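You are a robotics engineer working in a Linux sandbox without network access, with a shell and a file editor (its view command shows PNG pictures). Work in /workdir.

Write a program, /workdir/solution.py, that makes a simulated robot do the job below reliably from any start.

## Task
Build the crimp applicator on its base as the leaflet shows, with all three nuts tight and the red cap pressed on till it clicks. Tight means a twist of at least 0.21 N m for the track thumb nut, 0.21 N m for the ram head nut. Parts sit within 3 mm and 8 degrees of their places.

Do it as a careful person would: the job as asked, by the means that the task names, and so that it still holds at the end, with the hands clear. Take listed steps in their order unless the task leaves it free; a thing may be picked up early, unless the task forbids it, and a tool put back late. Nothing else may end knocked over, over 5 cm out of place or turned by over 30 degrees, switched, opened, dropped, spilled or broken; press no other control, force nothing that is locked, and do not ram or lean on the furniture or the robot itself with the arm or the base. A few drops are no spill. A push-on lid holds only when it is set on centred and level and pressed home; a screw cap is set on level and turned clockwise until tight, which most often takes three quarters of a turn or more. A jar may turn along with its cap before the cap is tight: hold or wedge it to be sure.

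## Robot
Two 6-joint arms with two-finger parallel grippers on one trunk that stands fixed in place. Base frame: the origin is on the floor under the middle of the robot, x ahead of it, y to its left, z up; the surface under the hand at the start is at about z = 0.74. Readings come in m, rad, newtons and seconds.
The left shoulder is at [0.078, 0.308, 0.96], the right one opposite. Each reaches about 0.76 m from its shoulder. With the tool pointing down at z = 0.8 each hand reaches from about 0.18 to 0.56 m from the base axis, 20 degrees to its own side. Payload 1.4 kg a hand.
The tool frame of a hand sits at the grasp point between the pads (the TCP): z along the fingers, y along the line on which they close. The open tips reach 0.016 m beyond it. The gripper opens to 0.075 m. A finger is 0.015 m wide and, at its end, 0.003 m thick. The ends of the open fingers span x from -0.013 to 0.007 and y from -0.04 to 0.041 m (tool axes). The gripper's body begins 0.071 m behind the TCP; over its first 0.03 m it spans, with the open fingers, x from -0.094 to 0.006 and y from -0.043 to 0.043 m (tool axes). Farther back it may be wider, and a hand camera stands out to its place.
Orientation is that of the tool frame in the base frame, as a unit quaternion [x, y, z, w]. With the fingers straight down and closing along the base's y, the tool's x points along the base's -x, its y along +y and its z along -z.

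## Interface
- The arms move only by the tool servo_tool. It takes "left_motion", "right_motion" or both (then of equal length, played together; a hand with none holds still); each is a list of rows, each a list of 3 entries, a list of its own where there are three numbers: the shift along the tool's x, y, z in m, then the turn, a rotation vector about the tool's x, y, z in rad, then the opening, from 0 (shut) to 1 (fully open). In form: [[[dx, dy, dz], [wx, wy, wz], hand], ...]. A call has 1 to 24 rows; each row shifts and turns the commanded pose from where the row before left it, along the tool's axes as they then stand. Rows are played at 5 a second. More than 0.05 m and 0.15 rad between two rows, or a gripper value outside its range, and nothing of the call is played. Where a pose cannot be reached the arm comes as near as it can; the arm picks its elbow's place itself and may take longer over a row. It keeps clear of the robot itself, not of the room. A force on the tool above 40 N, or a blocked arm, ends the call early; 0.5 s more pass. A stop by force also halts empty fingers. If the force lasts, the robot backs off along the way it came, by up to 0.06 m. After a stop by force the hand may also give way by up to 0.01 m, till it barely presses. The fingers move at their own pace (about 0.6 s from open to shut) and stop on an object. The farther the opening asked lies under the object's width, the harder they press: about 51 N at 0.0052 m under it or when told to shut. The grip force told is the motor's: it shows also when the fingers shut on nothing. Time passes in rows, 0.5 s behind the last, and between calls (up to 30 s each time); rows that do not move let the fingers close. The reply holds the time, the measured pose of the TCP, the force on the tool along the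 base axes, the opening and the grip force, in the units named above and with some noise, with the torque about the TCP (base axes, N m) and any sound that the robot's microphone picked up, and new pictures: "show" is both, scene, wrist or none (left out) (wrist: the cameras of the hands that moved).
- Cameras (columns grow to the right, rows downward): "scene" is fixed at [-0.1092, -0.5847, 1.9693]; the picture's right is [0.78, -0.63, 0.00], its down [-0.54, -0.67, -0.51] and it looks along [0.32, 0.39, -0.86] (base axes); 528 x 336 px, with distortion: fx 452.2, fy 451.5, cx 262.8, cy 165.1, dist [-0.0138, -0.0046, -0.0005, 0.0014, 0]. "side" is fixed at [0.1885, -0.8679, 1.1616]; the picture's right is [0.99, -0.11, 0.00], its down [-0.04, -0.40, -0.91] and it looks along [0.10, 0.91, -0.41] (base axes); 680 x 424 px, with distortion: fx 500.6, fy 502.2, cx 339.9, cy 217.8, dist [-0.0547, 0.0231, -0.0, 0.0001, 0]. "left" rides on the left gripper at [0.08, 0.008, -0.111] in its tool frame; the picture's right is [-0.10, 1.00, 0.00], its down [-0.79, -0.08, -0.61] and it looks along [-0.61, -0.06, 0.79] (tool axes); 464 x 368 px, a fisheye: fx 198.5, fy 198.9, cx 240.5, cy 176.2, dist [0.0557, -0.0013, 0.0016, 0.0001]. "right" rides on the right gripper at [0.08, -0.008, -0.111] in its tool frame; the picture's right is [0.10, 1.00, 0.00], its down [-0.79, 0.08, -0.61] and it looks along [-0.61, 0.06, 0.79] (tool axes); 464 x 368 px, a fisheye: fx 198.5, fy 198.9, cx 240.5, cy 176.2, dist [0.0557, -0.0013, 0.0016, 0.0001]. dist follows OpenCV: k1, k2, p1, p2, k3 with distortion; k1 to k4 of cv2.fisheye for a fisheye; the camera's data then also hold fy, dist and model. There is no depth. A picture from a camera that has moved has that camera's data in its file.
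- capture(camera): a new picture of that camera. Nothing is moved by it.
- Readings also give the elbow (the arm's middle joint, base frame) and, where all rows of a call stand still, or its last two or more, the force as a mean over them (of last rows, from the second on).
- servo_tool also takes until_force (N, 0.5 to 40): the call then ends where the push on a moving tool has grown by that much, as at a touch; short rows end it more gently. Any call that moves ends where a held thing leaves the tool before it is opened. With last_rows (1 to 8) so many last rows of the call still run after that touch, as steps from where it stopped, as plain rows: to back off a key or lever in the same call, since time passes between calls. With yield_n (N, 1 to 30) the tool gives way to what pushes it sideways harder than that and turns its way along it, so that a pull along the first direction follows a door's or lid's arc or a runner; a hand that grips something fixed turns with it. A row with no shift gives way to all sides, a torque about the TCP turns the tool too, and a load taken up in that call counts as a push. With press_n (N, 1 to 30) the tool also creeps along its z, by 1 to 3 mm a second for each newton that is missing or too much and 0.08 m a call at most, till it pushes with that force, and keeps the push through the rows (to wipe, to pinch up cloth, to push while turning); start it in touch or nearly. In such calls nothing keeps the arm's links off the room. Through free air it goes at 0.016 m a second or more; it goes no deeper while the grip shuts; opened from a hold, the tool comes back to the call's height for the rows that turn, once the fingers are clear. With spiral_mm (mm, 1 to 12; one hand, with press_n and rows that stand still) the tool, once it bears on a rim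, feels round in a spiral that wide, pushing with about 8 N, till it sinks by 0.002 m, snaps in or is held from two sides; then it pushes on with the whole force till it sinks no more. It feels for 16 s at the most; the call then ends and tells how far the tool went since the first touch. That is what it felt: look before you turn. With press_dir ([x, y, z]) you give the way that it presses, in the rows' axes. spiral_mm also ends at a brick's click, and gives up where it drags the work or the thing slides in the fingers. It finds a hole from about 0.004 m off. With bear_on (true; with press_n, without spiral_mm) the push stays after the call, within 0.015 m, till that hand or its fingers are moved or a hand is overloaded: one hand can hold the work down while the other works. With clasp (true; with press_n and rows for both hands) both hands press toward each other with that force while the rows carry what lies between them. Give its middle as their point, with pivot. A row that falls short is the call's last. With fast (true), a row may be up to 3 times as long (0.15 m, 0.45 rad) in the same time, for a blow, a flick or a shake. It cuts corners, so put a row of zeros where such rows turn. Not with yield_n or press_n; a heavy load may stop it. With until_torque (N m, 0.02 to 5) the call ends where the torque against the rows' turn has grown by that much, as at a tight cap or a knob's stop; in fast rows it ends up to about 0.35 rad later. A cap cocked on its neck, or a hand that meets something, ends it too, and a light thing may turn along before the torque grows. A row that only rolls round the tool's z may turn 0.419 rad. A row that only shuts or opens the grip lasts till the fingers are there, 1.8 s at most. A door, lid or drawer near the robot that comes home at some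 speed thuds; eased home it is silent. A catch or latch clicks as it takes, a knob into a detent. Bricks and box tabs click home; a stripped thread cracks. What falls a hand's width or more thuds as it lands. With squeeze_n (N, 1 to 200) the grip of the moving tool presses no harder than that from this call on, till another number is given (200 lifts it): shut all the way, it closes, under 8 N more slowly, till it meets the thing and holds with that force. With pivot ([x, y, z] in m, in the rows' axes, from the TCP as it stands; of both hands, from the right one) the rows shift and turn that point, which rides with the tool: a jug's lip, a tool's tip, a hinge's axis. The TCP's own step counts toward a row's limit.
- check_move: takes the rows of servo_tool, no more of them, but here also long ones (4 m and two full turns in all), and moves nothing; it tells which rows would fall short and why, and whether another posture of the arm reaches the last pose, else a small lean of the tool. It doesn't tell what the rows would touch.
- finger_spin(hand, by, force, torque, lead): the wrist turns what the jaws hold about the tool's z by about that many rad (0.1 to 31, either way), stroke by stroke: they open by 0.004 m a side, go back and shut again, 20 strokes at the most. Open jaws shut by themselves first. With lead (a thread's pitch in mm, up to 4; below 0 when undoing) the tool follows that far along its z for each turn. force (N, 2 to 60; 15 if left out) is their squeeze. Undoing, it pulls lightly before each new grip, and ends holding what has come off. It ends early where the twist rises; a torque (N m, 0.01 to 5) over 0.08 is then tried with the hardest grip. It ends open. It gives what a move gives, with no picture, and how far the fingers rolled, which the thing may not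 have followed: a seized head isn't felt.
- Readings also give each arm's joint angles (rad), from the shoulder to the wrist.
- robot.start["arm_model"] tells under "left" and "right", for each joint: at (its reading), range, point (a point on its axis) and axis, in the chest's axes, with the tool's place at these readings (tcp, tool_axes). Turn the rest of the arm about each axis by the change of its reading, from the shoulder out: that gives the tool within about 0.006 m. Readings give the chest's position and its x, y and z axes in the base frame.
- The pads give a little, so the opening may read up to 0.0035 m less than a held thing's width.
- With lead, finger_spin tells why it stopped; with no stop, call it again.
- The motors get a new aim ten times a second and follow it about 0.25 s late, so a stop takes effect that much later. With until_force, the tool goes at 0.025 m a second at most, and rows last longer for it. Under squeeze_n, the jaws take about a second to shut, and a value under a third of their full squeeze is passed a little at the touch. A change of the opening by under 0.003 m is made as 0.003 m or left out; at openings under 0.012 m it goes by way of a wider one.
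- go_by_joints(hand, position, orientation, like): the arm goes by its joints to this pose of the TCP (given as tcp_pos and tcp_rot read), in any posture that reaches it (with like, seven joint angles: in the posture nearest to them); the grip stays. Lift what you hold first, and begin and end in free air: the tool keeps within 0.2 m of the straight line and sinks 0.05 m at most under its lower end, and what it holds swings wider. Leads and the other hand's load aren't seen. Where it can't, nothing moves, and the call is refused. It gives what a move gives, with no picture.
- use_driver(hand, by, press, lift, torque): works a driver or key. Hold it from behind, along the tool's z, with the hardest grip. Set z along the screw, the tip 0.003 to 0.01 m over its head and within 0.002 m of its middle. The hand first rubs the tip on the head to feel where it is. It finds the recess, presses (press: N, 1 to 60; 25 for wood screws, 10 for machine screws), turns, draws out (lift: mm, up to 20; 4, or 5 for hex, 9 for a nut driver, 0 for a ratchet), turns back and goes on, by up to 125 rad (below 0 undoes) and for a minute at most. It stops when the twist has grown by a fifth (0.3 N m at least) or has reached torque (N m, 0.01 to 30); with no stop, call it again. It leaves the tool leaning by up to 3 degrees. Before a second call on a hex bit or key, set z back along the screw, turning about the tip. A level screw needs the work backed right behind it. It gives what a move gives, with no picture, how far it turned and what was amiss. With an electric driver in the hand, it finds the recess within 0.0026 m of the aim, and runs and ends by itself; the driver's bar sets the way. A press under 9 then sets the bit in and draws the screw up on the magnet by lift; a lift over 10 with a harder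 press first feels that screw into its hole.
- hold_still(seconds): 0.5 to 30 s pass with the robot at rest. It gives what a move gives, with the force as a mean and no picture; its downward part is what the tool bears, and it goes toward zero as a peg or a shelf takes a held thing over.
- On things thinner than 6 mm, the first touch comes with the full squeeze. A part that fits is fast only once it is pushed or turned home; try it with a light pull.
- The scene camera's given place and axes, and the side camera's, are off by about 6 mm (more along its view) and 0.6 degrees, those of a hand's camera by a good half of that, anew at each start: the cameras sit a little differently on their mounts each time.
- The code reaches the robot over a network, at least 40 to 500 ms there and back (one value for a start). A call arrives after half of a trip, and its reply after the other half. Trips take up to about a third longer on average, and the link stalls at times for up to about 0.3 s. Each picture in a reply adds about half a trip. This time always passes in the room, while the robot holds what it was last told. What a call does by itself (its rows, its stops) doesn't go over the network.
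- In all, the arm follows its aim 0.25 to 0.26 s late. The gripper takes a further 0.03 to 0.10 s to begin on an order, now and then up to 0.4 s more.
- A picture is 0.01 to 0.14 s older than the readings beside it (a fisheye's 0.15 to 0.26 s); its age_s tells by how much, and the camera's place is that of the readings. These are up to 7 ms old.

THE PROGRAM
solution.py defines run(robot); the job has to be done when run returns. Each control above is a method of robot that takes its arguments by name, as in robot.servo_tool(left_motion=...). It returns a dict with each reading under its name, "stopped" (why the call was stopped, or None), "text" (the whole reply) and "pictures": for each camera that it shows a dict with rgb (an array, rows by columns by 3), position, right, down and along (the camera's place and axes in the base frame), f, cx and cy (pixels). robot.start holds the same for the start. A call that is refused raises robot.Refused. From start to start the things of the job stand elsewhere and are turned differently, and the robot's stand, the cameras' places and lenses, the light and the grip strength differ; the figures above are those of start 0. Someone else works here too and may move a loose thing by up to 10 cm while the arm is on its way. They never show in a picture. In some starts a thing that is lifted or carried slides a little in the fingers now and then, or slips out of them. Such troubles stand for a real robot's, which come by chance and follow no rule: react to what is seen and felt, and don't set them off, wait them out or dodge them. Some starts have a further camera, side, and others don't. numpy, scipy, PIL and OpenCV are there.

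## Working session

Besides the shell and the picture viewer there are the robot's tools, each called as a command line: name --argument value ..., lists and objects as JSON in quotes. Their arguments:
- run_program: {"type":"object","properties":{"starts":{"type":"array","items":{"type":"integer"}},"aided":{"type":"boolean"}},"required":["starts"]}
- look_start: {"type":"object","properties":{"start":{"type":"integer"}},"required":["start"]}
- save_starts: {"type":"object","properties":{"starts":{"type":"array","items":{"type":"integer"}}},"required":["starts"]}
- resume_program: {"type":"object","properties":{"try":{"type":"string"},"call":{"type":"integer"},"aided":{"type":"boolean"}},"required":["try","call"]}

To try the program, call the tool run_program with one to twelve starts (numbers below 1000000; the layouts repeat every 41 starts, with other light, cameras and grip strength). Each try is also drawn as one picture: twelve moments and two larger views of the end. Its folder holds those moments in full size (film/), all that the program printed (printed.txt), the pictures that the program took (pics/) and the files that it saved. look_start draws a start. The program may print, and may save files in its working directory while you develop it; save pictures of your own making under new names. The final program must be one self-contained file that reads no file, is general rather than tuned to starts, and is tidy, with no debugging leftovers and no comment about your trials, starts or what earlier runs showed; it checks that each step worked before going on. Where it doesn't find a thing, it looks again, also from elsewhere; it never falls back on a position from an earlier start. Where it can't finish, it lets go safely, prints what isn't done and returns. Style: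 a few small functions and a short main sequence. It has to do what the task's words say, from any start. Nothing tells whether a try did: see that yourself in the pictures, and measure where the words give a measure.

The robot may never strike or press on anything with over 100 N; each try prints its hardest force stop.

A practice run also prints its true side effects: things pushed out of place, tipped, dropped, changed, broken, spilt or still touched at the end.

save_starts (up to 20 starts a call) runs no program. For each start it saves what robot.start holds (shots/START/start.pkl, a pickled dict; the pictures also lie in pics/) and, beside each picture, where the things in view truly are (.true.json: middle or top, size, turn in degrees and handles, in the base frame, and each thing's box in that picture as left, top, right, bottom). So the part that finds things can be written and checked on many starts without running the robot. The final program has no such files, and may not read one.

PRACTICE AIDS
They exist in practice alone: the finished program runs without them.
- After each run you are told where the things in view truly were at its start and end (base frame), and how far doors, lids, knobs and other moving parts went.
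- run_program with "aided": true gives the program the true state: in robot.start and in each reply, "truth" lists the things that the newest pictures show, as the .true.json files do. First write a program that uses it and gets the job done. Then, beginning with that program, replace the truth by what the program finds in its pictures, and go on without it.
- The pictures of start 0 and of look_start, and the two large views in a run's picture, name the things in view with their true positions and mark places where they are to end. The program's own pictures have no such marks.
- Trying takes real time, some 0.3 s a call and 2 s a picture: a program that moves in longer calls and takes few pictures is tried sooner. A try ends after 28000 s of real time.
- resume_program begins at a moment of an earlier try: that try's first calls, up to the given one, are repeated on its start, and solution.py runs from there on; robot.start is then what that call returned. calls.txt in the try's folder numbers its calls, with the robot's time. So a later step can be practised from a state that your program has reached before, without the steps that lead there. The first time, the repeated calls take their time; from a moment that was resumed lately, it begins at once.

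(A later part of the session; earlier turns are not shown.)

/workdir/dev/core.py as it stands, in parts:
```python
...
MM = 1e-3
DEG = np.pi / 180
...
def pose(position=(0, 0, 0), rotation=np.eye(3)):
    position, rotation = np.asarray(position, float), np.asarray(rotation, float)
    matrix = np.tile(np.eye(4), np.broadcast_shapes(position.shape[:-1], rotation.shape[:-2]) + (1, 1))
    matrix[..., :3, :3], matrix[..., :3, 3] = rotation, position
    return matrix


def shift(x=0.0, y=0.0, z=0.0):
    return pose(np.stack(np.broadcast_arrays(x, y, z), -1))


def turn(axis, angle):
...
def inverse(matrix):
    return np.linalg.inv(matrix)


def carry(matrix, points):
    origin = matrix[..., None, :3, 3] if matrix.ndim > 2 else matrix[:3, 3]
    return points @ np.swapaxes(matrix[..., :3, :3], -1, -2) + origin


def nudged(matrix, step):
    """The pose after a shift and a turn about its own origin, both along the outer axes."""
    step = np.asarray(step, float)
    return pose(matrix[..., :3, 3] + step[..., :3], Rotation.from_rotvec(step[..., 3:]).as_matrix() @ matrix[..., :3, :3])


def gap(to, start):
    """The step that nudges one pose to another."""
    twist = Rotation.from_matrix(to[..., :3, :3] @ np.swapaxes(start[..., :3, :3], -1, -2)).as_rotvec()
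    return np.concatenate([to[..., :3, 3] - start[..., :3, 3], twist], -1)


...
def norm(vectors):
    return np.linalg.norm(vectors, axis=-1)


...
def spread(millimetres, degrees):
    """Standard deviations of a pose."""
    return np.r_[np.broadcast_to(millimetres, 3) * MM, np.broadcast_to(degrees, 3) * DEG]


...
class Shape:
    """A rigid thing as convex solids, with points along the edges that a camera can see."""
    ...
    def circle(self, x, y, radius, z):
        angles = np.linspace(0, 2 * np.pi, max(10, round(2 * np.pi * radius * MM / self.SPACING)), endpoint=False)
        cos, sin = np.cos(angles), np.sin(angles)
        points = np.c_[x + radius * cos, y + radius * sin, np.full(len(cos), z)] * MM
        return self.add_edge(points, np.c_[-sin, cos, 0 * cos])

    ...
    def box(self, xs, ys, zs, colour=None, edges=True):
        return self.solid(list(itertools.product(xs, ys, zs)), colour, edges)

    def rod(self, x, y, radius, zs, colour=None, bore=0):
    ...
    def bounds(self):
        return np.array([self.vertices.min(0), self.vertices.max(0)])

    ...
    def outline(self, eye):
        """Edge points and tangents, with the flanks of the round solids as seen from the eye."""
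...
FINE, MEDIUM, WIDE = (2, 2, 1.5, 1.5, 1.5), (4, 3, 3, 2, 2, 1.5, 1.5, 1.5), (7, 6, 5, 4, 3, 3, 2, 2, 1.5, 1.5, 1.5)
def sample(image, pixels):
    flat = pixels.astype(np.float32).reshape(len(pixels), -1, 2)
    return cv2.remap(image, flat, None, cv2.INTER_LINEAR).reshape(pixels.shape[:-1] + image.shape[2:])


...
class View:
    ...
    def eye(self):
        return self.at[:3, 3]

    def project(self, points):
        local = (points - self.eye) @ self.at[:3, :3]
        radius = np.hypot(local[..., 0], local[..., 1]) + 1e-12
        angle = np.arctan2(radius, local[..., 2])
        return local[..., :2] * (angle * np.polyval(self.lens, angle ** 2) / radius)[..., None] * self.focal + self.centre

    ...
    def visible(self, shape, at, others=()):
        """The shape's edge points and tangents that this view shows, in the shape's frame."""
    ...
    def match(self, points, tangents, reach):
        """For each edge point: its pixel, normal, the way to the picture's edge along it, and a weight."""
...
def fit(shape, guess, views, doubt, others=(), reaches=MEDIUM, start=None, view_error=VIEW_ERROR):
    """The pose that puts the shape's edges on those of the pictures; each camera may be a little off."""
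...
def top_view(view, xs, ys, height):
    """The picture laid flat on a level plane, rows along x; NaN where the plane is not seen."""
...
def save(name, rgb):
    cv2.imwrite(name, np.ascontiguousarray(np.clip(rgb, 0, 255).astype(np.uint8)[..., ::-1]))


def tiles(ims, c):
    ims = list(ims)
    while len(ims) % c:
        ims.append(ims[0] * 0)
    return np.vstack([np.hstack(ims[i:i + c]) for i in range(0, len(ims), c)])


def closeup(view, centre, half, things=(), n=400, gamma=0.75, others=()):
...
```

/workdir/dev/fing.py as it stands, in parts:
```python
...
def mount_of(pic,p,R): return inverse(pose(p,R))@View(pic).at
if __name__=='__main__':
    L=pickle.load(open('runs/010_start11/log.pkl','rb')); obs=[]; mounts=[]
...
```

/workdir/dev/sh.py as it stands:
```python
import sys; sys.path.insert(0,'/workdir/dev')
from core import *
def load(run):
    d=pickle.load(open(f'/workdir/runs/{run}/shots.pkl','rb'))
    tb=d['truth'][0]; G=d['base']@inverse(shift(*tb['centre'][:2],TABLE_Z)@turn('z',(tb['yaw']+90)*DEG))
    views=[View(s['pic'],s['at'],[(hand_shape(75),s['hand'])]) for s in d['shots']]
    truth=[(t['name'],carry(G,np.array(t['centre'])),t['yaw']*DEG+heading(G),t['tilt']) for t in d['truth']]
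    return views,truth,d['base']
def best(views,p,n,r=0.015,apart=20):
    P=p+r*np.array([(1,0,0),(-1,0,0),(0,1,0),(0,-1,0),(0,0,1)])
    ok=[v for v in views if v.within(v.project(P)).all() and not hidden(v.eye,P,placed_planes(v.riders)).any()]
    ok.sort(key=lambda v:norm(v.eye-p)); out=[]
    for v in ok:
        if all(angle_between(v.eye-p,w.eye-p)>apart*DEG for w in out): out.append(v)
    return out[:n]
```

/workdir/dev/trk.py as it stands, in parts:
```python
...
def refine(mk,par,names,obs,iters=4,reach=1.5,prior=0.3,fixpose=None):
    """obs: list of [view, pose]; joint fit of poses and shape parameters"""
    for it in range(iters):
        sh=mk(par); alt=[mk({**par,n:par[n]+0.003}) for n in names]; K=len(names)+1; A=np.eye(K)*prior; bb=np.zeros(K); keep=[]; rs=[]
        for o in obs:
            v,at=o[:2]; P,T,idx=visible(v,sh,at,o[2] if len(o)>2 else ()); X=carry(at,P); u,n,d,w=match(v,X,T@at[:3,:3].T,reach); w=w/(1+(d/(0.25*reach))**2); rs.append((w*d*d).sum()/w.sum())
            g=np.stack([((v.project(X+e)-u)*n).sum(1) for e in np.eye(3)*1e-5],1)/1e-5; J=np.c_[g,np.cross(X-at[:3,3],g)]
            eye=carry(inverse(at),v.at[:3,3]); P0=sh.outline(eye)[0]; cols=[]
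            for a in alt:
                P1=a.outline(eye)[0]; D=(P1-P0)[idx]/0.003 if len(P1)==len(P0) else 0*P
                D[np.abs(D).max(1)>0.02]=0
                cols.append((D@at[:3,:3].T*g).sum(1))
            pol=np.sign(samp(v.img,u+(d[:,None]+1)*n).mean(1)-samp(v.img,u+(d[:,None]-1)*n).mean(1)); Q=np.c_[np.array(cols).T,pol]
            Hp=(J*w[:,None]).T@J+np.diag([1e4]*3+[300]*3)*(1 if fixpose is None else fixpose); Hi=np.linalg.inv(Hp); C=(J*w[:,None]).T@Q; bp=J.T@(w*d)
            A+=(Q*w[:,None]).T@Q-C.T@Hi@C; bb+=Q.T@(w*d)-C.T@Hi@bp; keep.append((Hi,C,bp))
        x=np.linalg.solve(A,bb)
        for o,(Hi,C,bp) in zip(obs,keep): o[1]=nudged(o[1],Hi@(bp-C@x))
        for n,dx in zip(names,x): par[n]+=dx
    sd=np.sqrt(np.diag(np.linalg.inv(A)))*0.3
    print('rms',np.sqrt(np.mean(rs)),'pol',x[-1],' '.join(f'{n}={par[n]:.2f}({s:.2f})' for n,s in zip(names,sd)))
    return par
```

View /workdir/v/b.png

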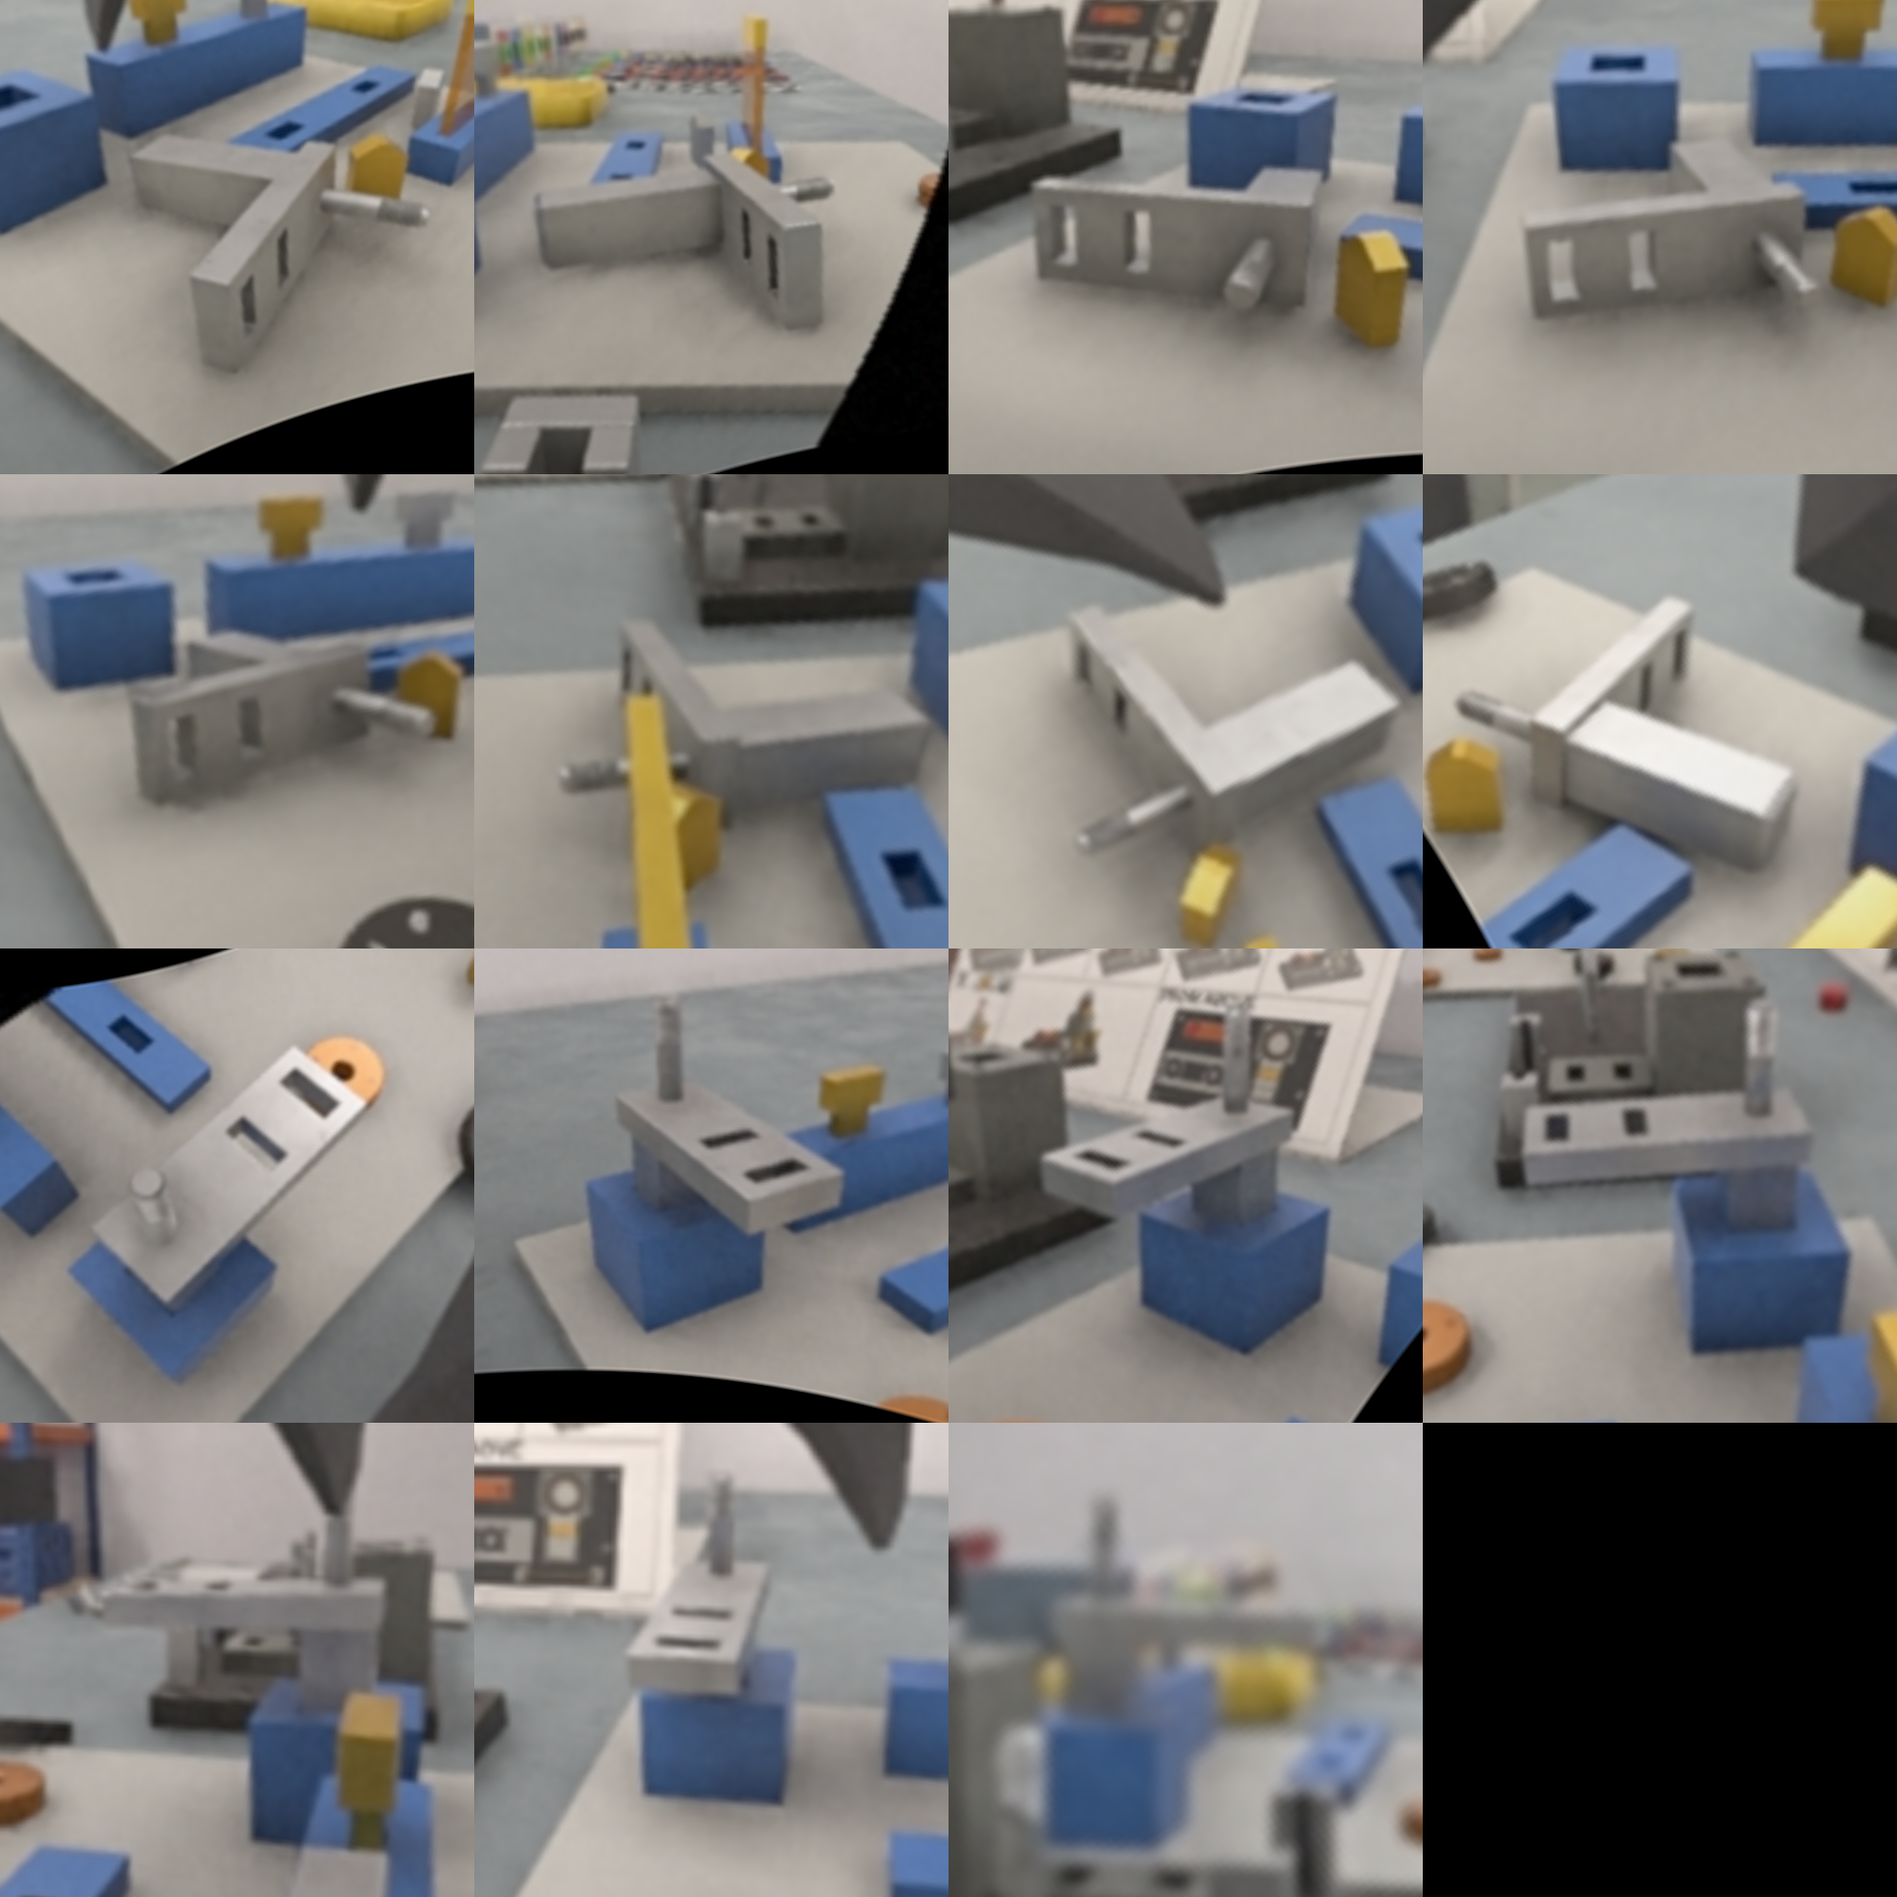

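```bash
cd /workdir; python - <<'E'
import sys; sys.path.insert(0,'dev')
from sh import *
ims=[]
for run in ('014_start33','014_start37'):
    views,truth,base=load(run)
    for ys in (np.arange(0.1,0.52,0.0005),np.arange(-0.44,-0.02,0.0005)):
        xs=np.arange(-0.24,0.16,0.0005)+base[0,3]
        st=np.array([top_view(v,xs[::2],ys[::2],0.755) for v in views if (v.eye[1]>0.05)==(ys[0]>0)])
        im=np.nan_to_num(np.nanmedian(st,0))[::-1,::-1]; ims.append(cv2.resize(im,None,fx=2,fy=2,interpolation=cv2.INTER_CUBIC)[:800,:840])
    print(xs[-1],base[:3,3])
save('v/a.png',tiles(ims,2))
E
```

```text
0.6908506541830077 [0.53 0.01 0.74]
0.6413469441604533 [0.48 0.   0.74]
```

View /workdir/v/a.png

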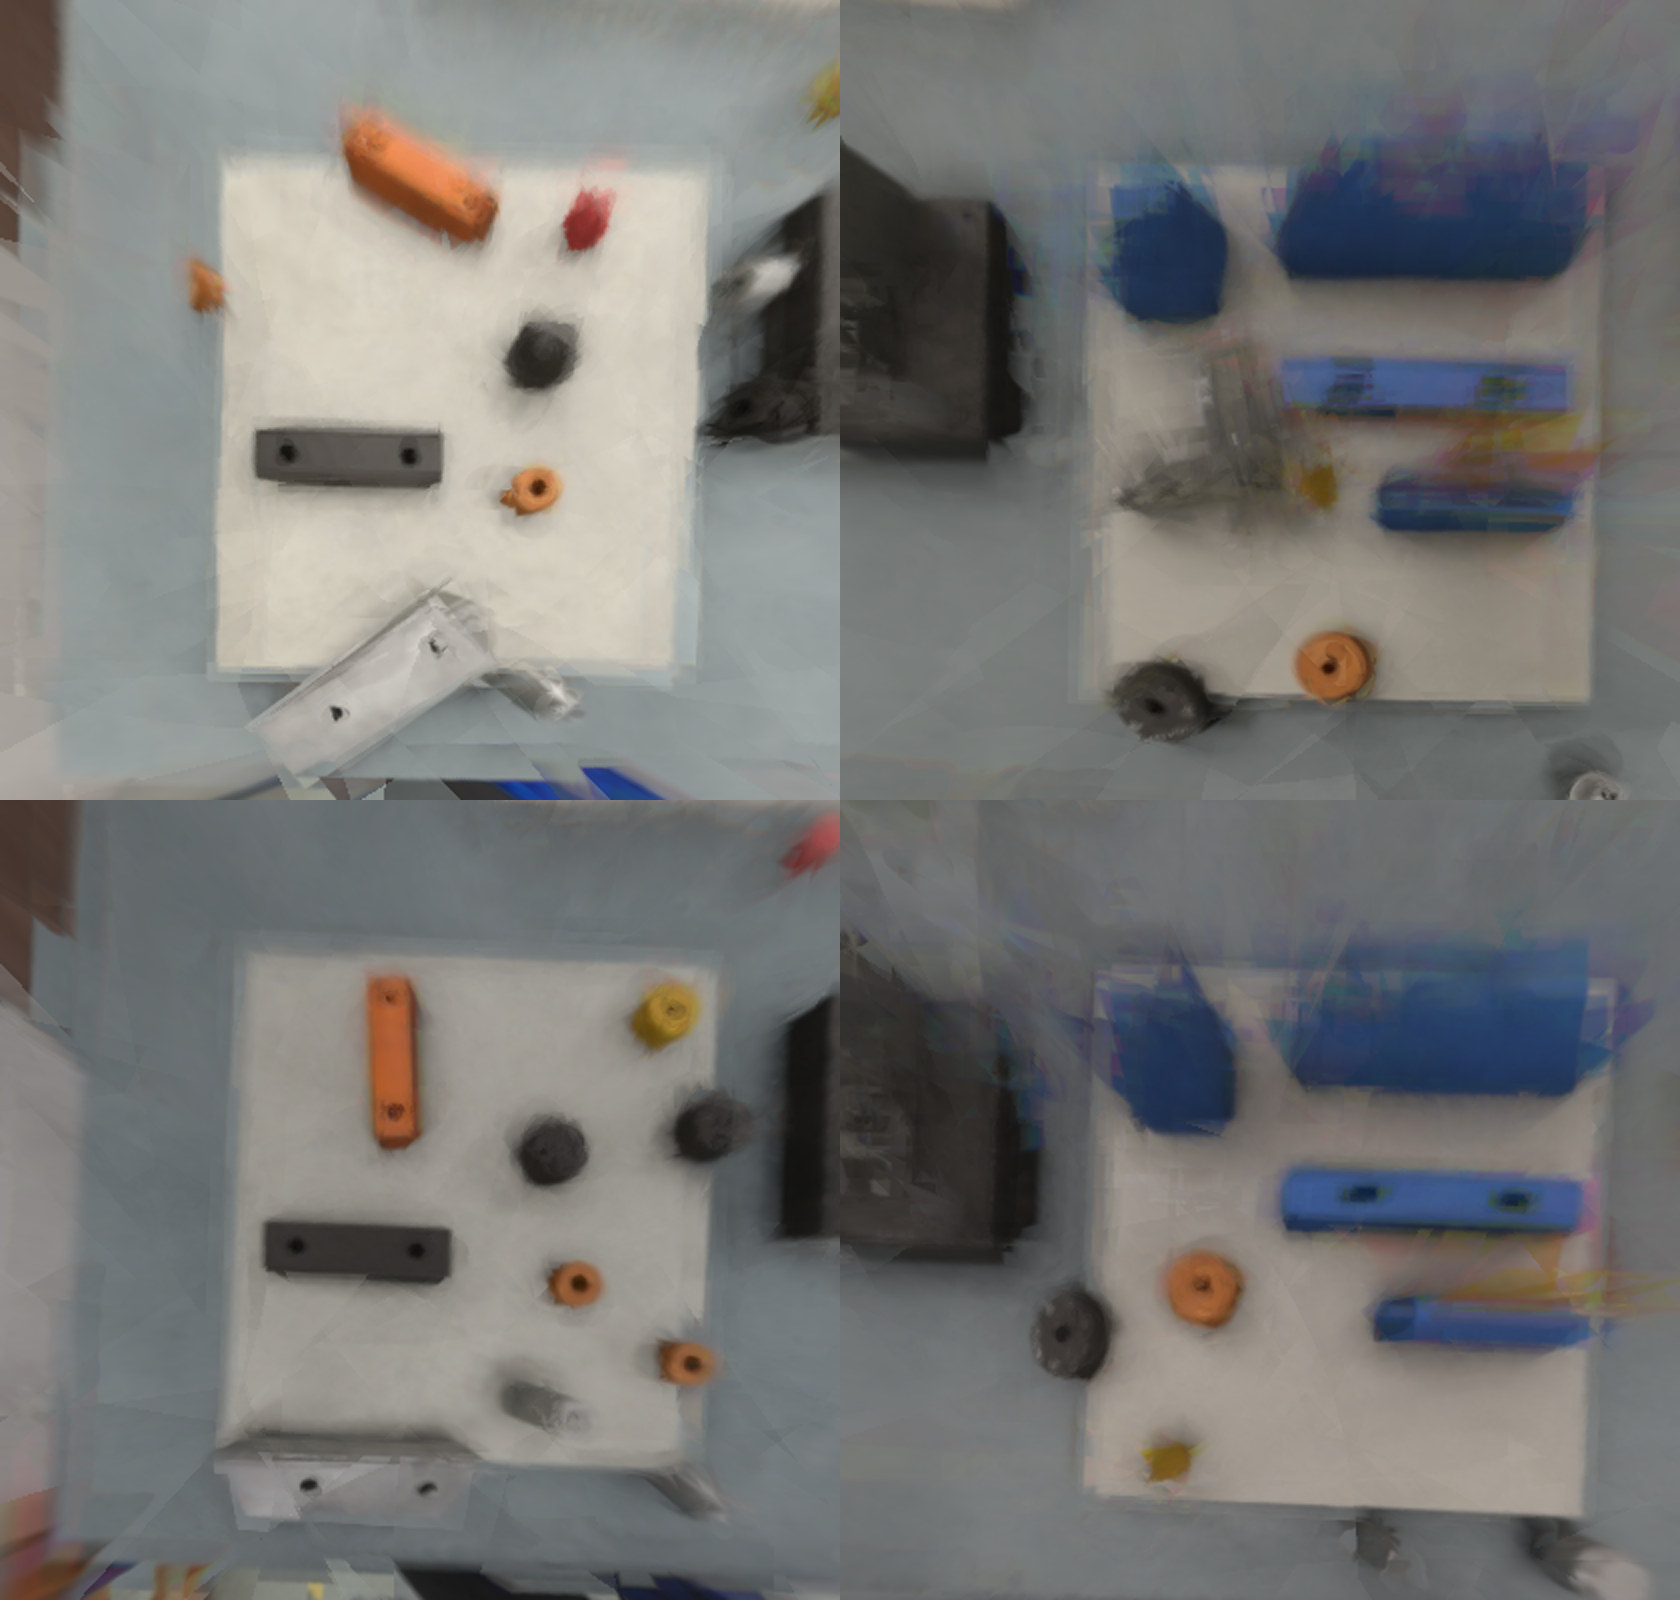

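```bash
cd /workdir; python - <<'E'
import sys; sys.path.insert(0,'dev')
from sh import *
ims=[]
def row(views,p,h,n=6):
    p=np.array(p); vs=best(views,p,n,0.012); o=[closeup(v,p,h,n=320,gamma=0.65) for v in vs]; ims.extend(o+[o[0]*0]*(n-len(o)))
views,truth,base=load('014_start33'); T={t[0]:t[1] for t in truth}
row(views,(0.515,0.25,0.755),0.025); row(views,(0.58,0.227,0.755),0.02,3); row(views,(0.296,-0.399,0.75),0.025,3); row(views,T['wire crimper'],0.04); row(views,T['wire dial'],0.03,3); row(views,T['insulation dial'],0.03,3)
row(views,(0.44,-0.335,0.785),0.06)
views,truth,base=load('014_start37'); T={t[0]:t[1] for t in truth}
row(views,T['feed track'],0.07)
save('v/a.png',tiles(ims,6))
E
```

```text
(no output)
```

View /workdir/v/a.png

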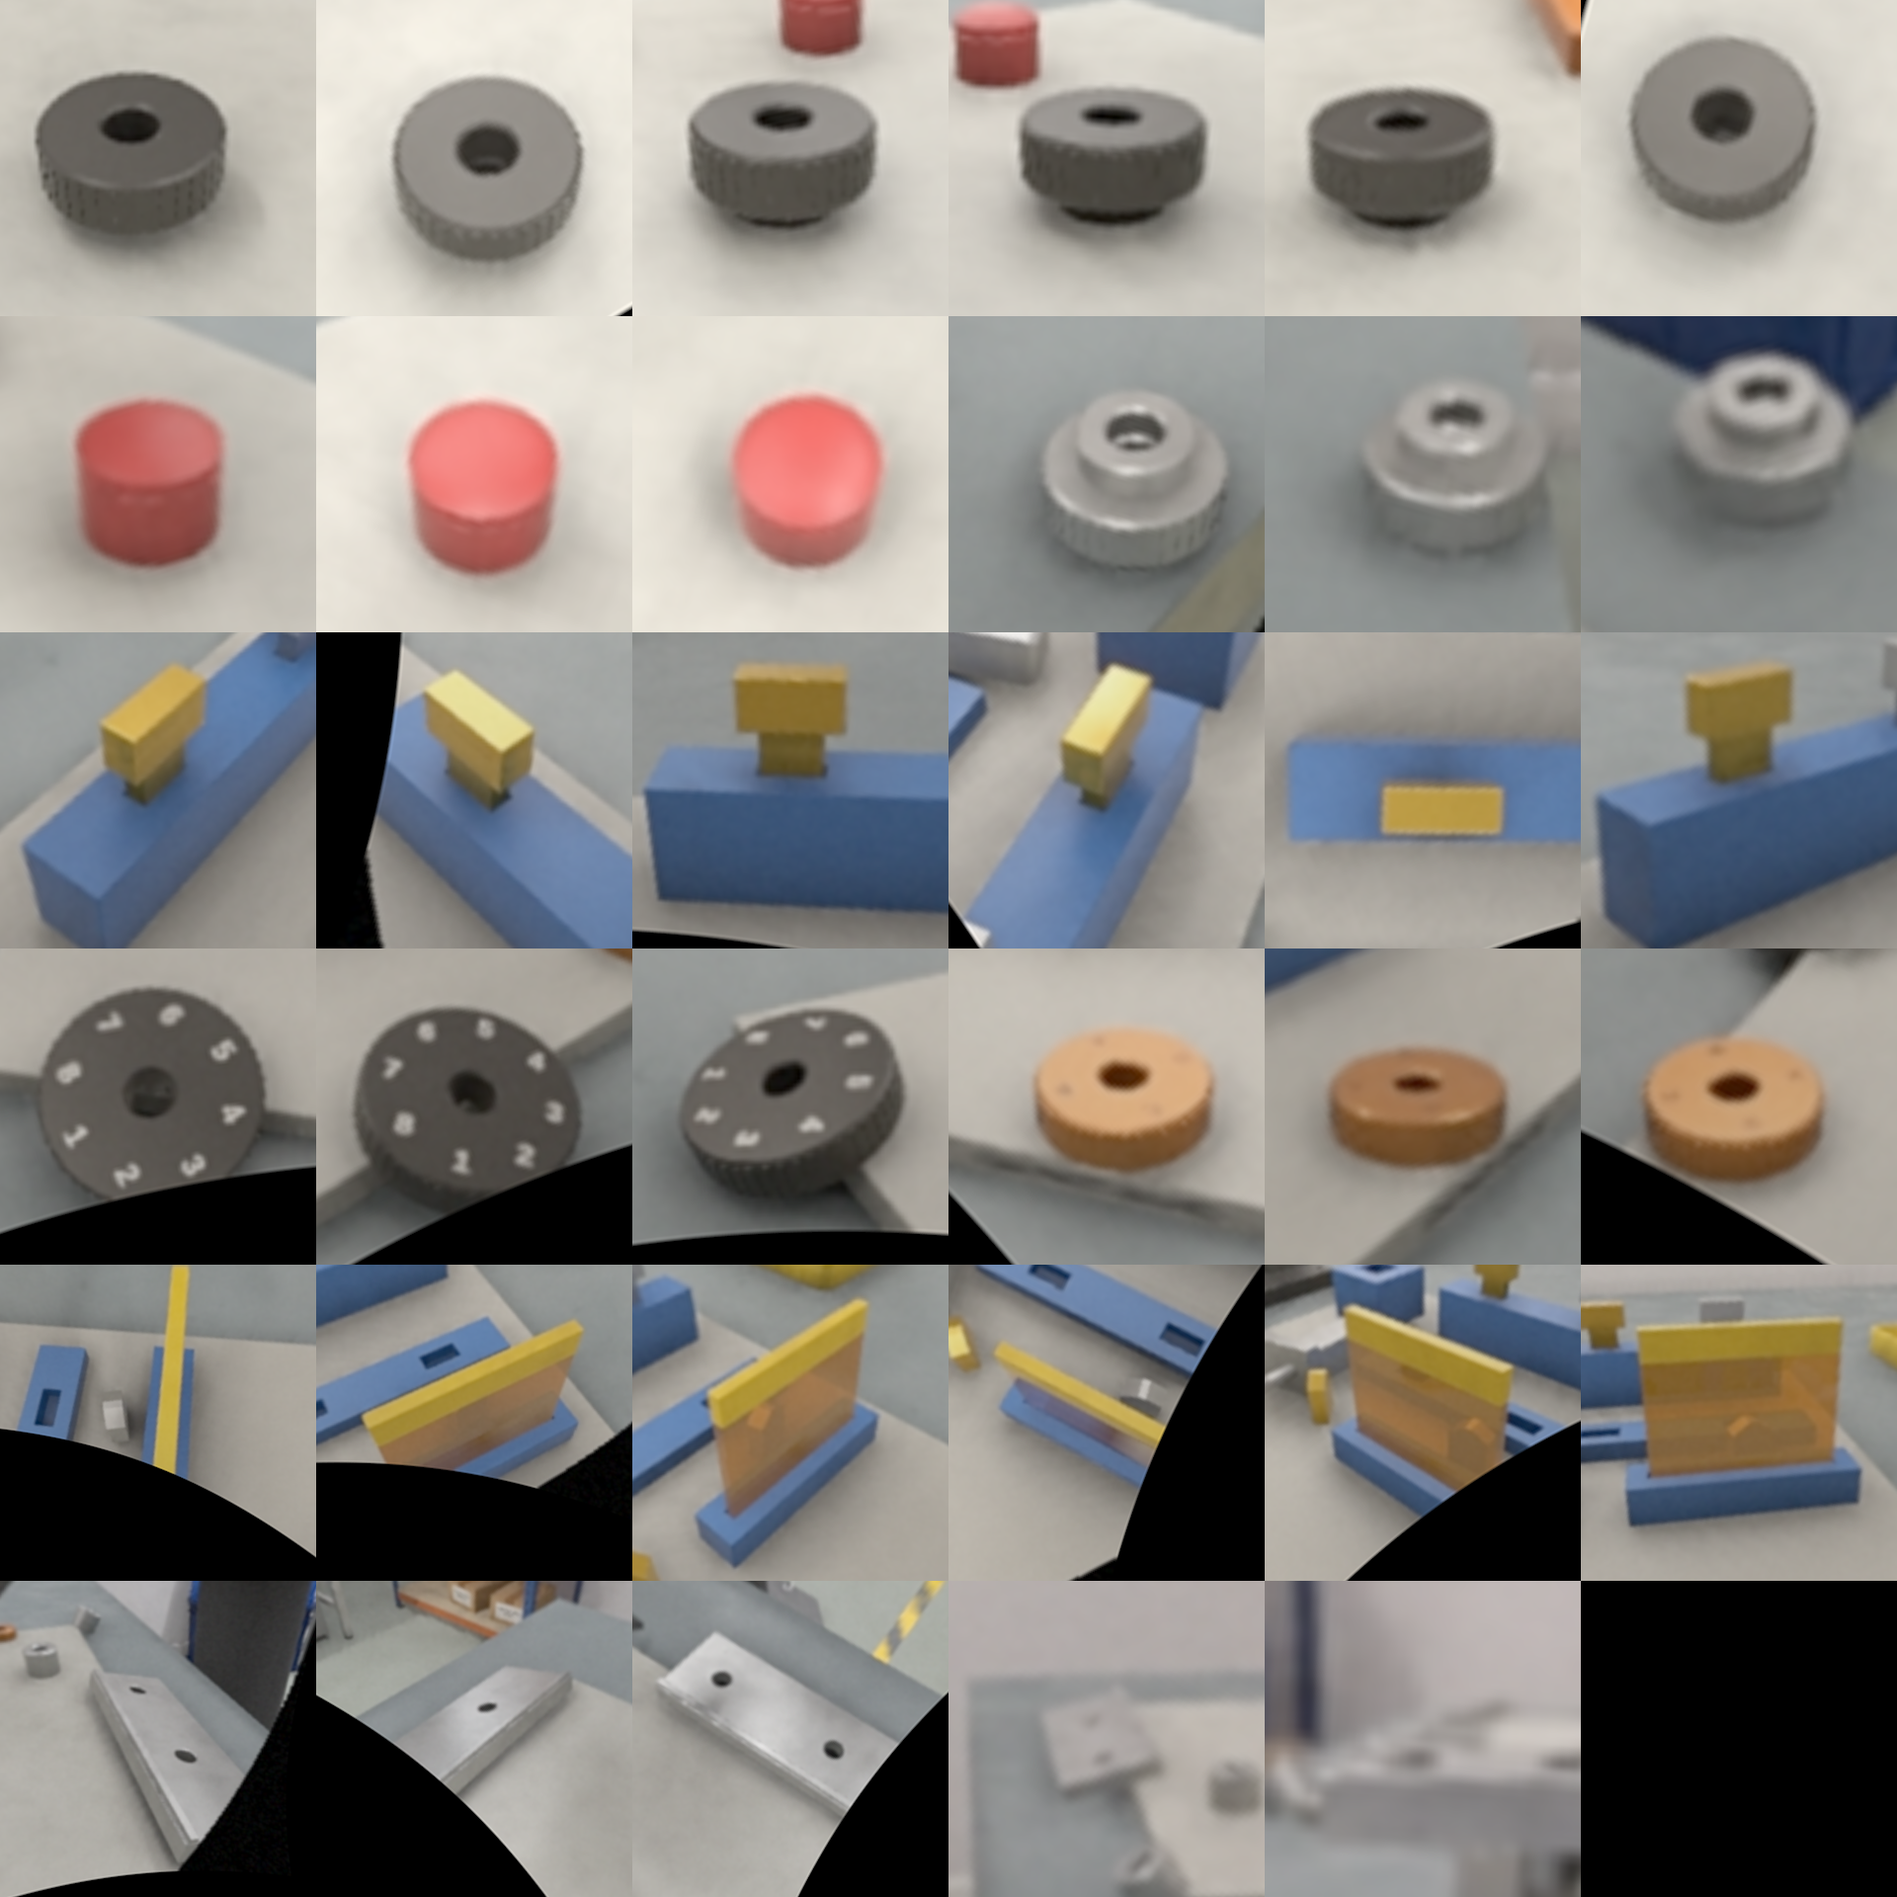

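```bash
cd /workdir; cat > dev/parfit.py <<'E'
from sh import *
class P(dict):
    __getattr__=dict.__getitem__
def visidx(v,sh,at,others):
    Pn,T=sh.outline(carry(inverse(at),v.eye)); p,t=v.visible(sh,at,others)
    d={tuple(x):i for i,x in enumerate(np.c_[Pn,T])}; return p,t,np.array([d[tuple(x)] for x in np.c_[p,t]],int)
def parfit(mk,par,names,inst,reaches=(3,3,2,2,2,1.5,1.5,1.5,1.5),prior=0.3,pol=True):
    """inst: list of dict(at,views,doubt,others)"""
    par=P(par); K=len(names)+1
    for I in inst: I['off']=np.zeros((len(I['views']),6)); I['at0']=I['at']
    for reach in reaches:
        sh=mk(par); alt=[mk(P({**par,n:par[n]+0.002})) for n in names]
        N=K+sum(6+6*len(I['views']) for I in inst); A=np.zeros((N,N)); b=np.zeros(N); A[:K,:K]=np.eye(K)*prior; o=K; rs=[]; sup=[]
        for I in inst:
            I['o']=o; A[o:o+6,o:o+6]+=np.diag(I['doubt']**-2.); b[o:o+6]+=gap(I['at0'],I['at'])/I['doubt']**2
            for k,v in enumerate(I['views']):
                s=o+6+6*k; E=spread(0.5,0.15); A[s:s+6,s:s+6]+=np.diag(E**-2.); b[s:s+6]-=I['off'][k]/E**2
                at=nudged(I['at'],I['off'][k]); p,t,idx=visidx(v,sh,at,I.get('others',()))
                if len(p)<5: continue
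                X=carry(at,p); u,n,d,w=v.match(X,t@at[:3,:3].T,reach); rs.append((w*d*d).sum()/w.sum()); sup.append(w.mean())
                g=np.sum((v.project(X+1e-5*np.eye(3)[:,None])-u)*n,-1).T/1e-5; Jp=np.c_[g,np.cross(X-at[:3,3],g)]
                eye=carry(inverse(at),v.eye); P0=sh.outline(eye)[0]; cols=[]
                for a in alt:
                    P1=a.outline(eye)[0]; D=(P1-P0)[idx]/0.002 if len(P1)==len(P0) else 0*p
                    D[np.abs(D).max(1)>0.01]=0; cols.append((D@at[:3,:3].T*g).sum(1))
                po=np.sign(sample(v.image,u+(d[:,None]+1)*n).mean(1)-sample(v.image,u+(d[:,None]-1)*n).mean(1))*pol
                J=np.c_[np.array(cols).T.reshape(len(p),-1),po,Jp,Jp]; ix=np.r_[:K,o:o+6,s:s+6]; W=w/0.4**2
                A[np.ix_(ix,ix)]+=(J.T*W)@J; b[ix]+=J.T@(W*d)
            o+=6+6*len(I['views'])
        x=np.linalg.solve(A,b)
        for n,dx in zip(names,x): par[n]+=dx
        for I in inst: I['at']=nudged(I['at'],x[I['o']:I['o']+6]); I['off']+=x[I['o']+6:I['o']+6+I['off'].size].reshape(-1,6)
    sd=np.sqrt(np.diag(inverse(A)))
    print('rms %.2f sup %.2f pol %.2f'%(np.sqrt(np.mean(rs)),np.mean(sup),x[K-1]),' '.join(f'{n}={par[n]:.2f}({s:.2f})' for n,s in zip(names,sd)))
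    return mk(par),par
DATA={k:load(f'014_start{k}') for k in (33,37)}
def tr(k,name,i=0): return [t for t in DATA[k][1] if t[0]==name][i]
def inst(k,at,sh,n=8,doubt=spread(4,6),others=(),r=0.012,far=0.26,search=0):
    c=carry(at,sh.bounds.mean(0)); vs=[v for v in best(DATA[k][0],c,n,r,12) if norm(v.eye-c)<far]
    rng=np.random.default_rng(0); starts=[at]+[nudged(at,rng.normal(0,1,6)*doubt) for _ in range(search)]
    f=max((fit(sh,at,vs[:5],doubt,others,WIDE,s) for s in starts),key=lambda f:f.support); return dict(at=f.at,views=vs,doubt=doubt,others=others,k=k)
def show(sh,insts,half,n=2):
    return [closeup(I['views'][j],carry(I['at'],sh.bounds.mean(0)),half,[(sh,nudged(I['at'],I['off'][j]))],n=320,gamma=0.65,others=I['others']) for I in insts for j in range(min(n,len(I['views'])))]
def report(insts):
    for I in insts:
        B=DATA[I['k']][2]; g=gap(inverse(B)@I['at'],np.eye(4)); print('   in base',g[:3]*1e3,g[3:]/DEG,len(I['views']))
def upright(k,name,h,i=0,dyaw=0):
    t=tr(k,name,i); return pose(t[1]-[0,0,h/2*MM])@turn('z',t[2]+np.pi/2+dyaw)
E
cat > dev/pf1.py <<'E'
from parfit import *
ims=[]; R={}
ring=lambda p:Shape().rod(0,0,p.r,(0,p.h),bore=p.b)
def go(name,mk,par,ats,half,n=2,names=None,**kw):
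    sh=mk(P(par)); I=[inst(k,at,sh,**kw) for k,at in ats]; print(name,end=': '); sh,par=parfit(mk,par,names or list(par),I); report(I); ims.extend(show(sh,I,half,n)); R[name]=(dict(par),[(i['k'],i['at']) for i in I]); return I
if __name__=='__main__':
  go('spacer',ring,dict(r=10,h=16,b=4.6),[(37,upright(37,'track spacer',16))],0.02)
  go('washer',ring,dict(r=11,h=8,b=4.6),[(37,upright(37,'drag washer',8)),(37,upright(37,'drag washer',8,1)),(33,upright(33,'drag washer',8))],0.02,1)
  go('bush',ring,dict(r=12.5,h=12,b=3.6),[(37,upright(37,'pivot bush',12))],0.02)
  go('idial',ring,dict(r=16.5,h=10,b=4.6),[(37,upright(37,'insulation dial',10)),(33,upright(33,'insulation dial',10))],0.03,1)
  go('wdial',ring,dict(r=21,h=10,b=4.6),[(33,upright(33,'wire dial',10)),(37,upright(37,'wire dial',10))],0.03,1,doubt=spread(3,15),search=10)
  nut=lambda p:Shape().rod(0,0,p.br,(0,p.bh)).rod(0,0,p.r,(p.bh,p.h)).circle(0,0,p.b,0).circle(0,0,p.b2,p.h)
  go('thumb',nut,dict(br=8.5,bh=6,r=14,h=16,b=4.5,b2=4.5),[(33,shift(.515,.25,.748)),(37,shift(.465,.244,.748)),(37,shift(.476,.166,.748))],0.025,1,search=10)
  nut2=lambda p:Shape().rod(0,0,p.br,(0,p.bh)).rod(0,0,p.r,(p.bh,p.h)).circle(0,0,p.b,0)
  go('head',nut2,dict(br=8.5,bh=6,r=14,h=16,b=4.5),[(33,shift(.296,-.399,.756)@turn('x',np.pi)),(37,shift(.265,-.385,.74))],0.025,2,search=20,far=0.3)
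  go('cap',lambda p:Shape().rod(0,0,p.r,(0,p.h)),dict(r=9,h=12),[(33,shift(.58,.227,.748))],0.02,search=5)
  bar=lambda p:Shape().box((p.x0,p.x1),(p.y0,p.y1),(0,p.h)).circle(0,p.d/2,p.b,p.h).circle(0,-p.d/2,p.b2,p.h)
  go('guide',bar,dict(x0=-12,x1=12,y0=-46,y1=46,h=8,d=60,b=4.6,b2=4.6),[(k,upright(k,'strip guide',8)) for k in (33,37)],0.055,1)
  go('lever',bar,dict(x0=-10,x1=10,y0=-39,y1=39,h=10,d=56,b=3.5,b2=3.5),[(k,upright(k,'feed lever',10)) for k in (33,37)],0.05,2)
  save('v/a.png',tiles(ims,6))
E
python dev/pf1.py
```

```text
spacer: rms 0.23 sup 0.57 pol 0.04 r=9.91(0.04) h=14.90(0.14) b=4.20(0.08)
   in base [-153.65  239.82    8.56] [ 0.12 -0.57 -0.05] 5
washer: rms 0.22 sup 0.70 pol 0.02 r=10.91(0.02) h=6.99(0.05) b=4.25(0.04)
   in base [-91.31 223.32   8.24] [ -1.38  -0.37 169.1 ] 7
   in base [-129.4   164.82    8.11] [-0.76 -0.34 20.18] 4
   in base [-89.67 240.44   8.71] [-0.01 -0.37  0.  ] 8
bush: rms 0.22 sup 0.65 pol 0.02 r=12.30(0.04) h=11.18(0.08) b=4.22(0.06)
   in base [ 45.12 185.03   7.77] [  0.84  -0.99 -97.09] 8
idial: rms 0.32 sup 0.54 pol 0.18 r=16.41(0.03) h=8.25(0.09) b=4.09(0.06)
   in base [ -77.79 -210.07    9.42] [ -0.75   0.45 109.41] 7
   in base [-168.07 -281.49   10.31] [  -0.2    -1.6  -137.88] 5
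wdial: rms 0.27 sup 0.55 pol 0.13 r=20.83(0.05) h=8.25(0.11) b=4.07(0.07)
   in base [-187.96 -192.35    9.81] [  9.   -17.64 -56.05] 4
   in base [-102.23 -143.41    8.03] [-16.59  -1.65 -13.08] 5
thumb: rms 0.25 sup 0.61 pol 0.00 br=8.54(0.09) bh=5.50(0.09) r=14.11(0.03) h=14.33(0.08) b=4.50(1.83) b2=4.24(0.04)
   in base [-24.89 240.57   8.42] [0.27 0.11 2.8 ] 8
   in base [-27.6  240.61   7.8 ] [ 0.47  0.09 10.62] 8
   in base [-12.27 163.09   7.65] [ 0.72 -0.33 -3.64] 8
head: rms 0.39 sup 0.37 pol 0.09 br=8.47(0.07) bh=6.28(0.12) r=13.53(0.08) h=15.06(0.18) b=4.22(0.11)
   in base [-232.59 -412.94   20.72] [-178.44   -5.55   -6.05] 3
   in base [-205.12 -399.13   10.02] [-7.18  2.61  2.28] 1
cap: rms 0.18 sup 0.78 pol 0.06 r=8.93(0.04) h=12.49(0.12)
   in base [ 42.83 219.28   8.72] [ 0.08 -0.49  2.  ] 8
guide: rms 0.19 sup 0.73 pol -0.05 x0=-11.95(0.04) x1=12.00(0.05) y0=-45.98(0.08) y1=45.99(0.08) h=7.71(0.06) d=60.11(0.10) b=4.45(0.04) b2=4.40(0.04)
   in base [-74.8  336.03   8.26] [ 0.09  0.01 -0.05] 8
   in base [-78.71 334.88   7.93] [0.13 0.11 0.  ] 8
lever: rms 0.17 sup 0.77 pol -0.04 x0=-9.99(0.05) x1=9.89(0.05) y0=-38.19(0.08) y1=40.19(0.07) h=9.72(0.06) d=56.43(0.11) b=4.41(0.04) b2=3.36(0.05)
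   in base [ 62.99 301.37   8.23] [  0.24  -0.13 -29.48] 6
   in base [ 17.58 320.5    7.36] [ 0.36  0.06 94.07] 8
```

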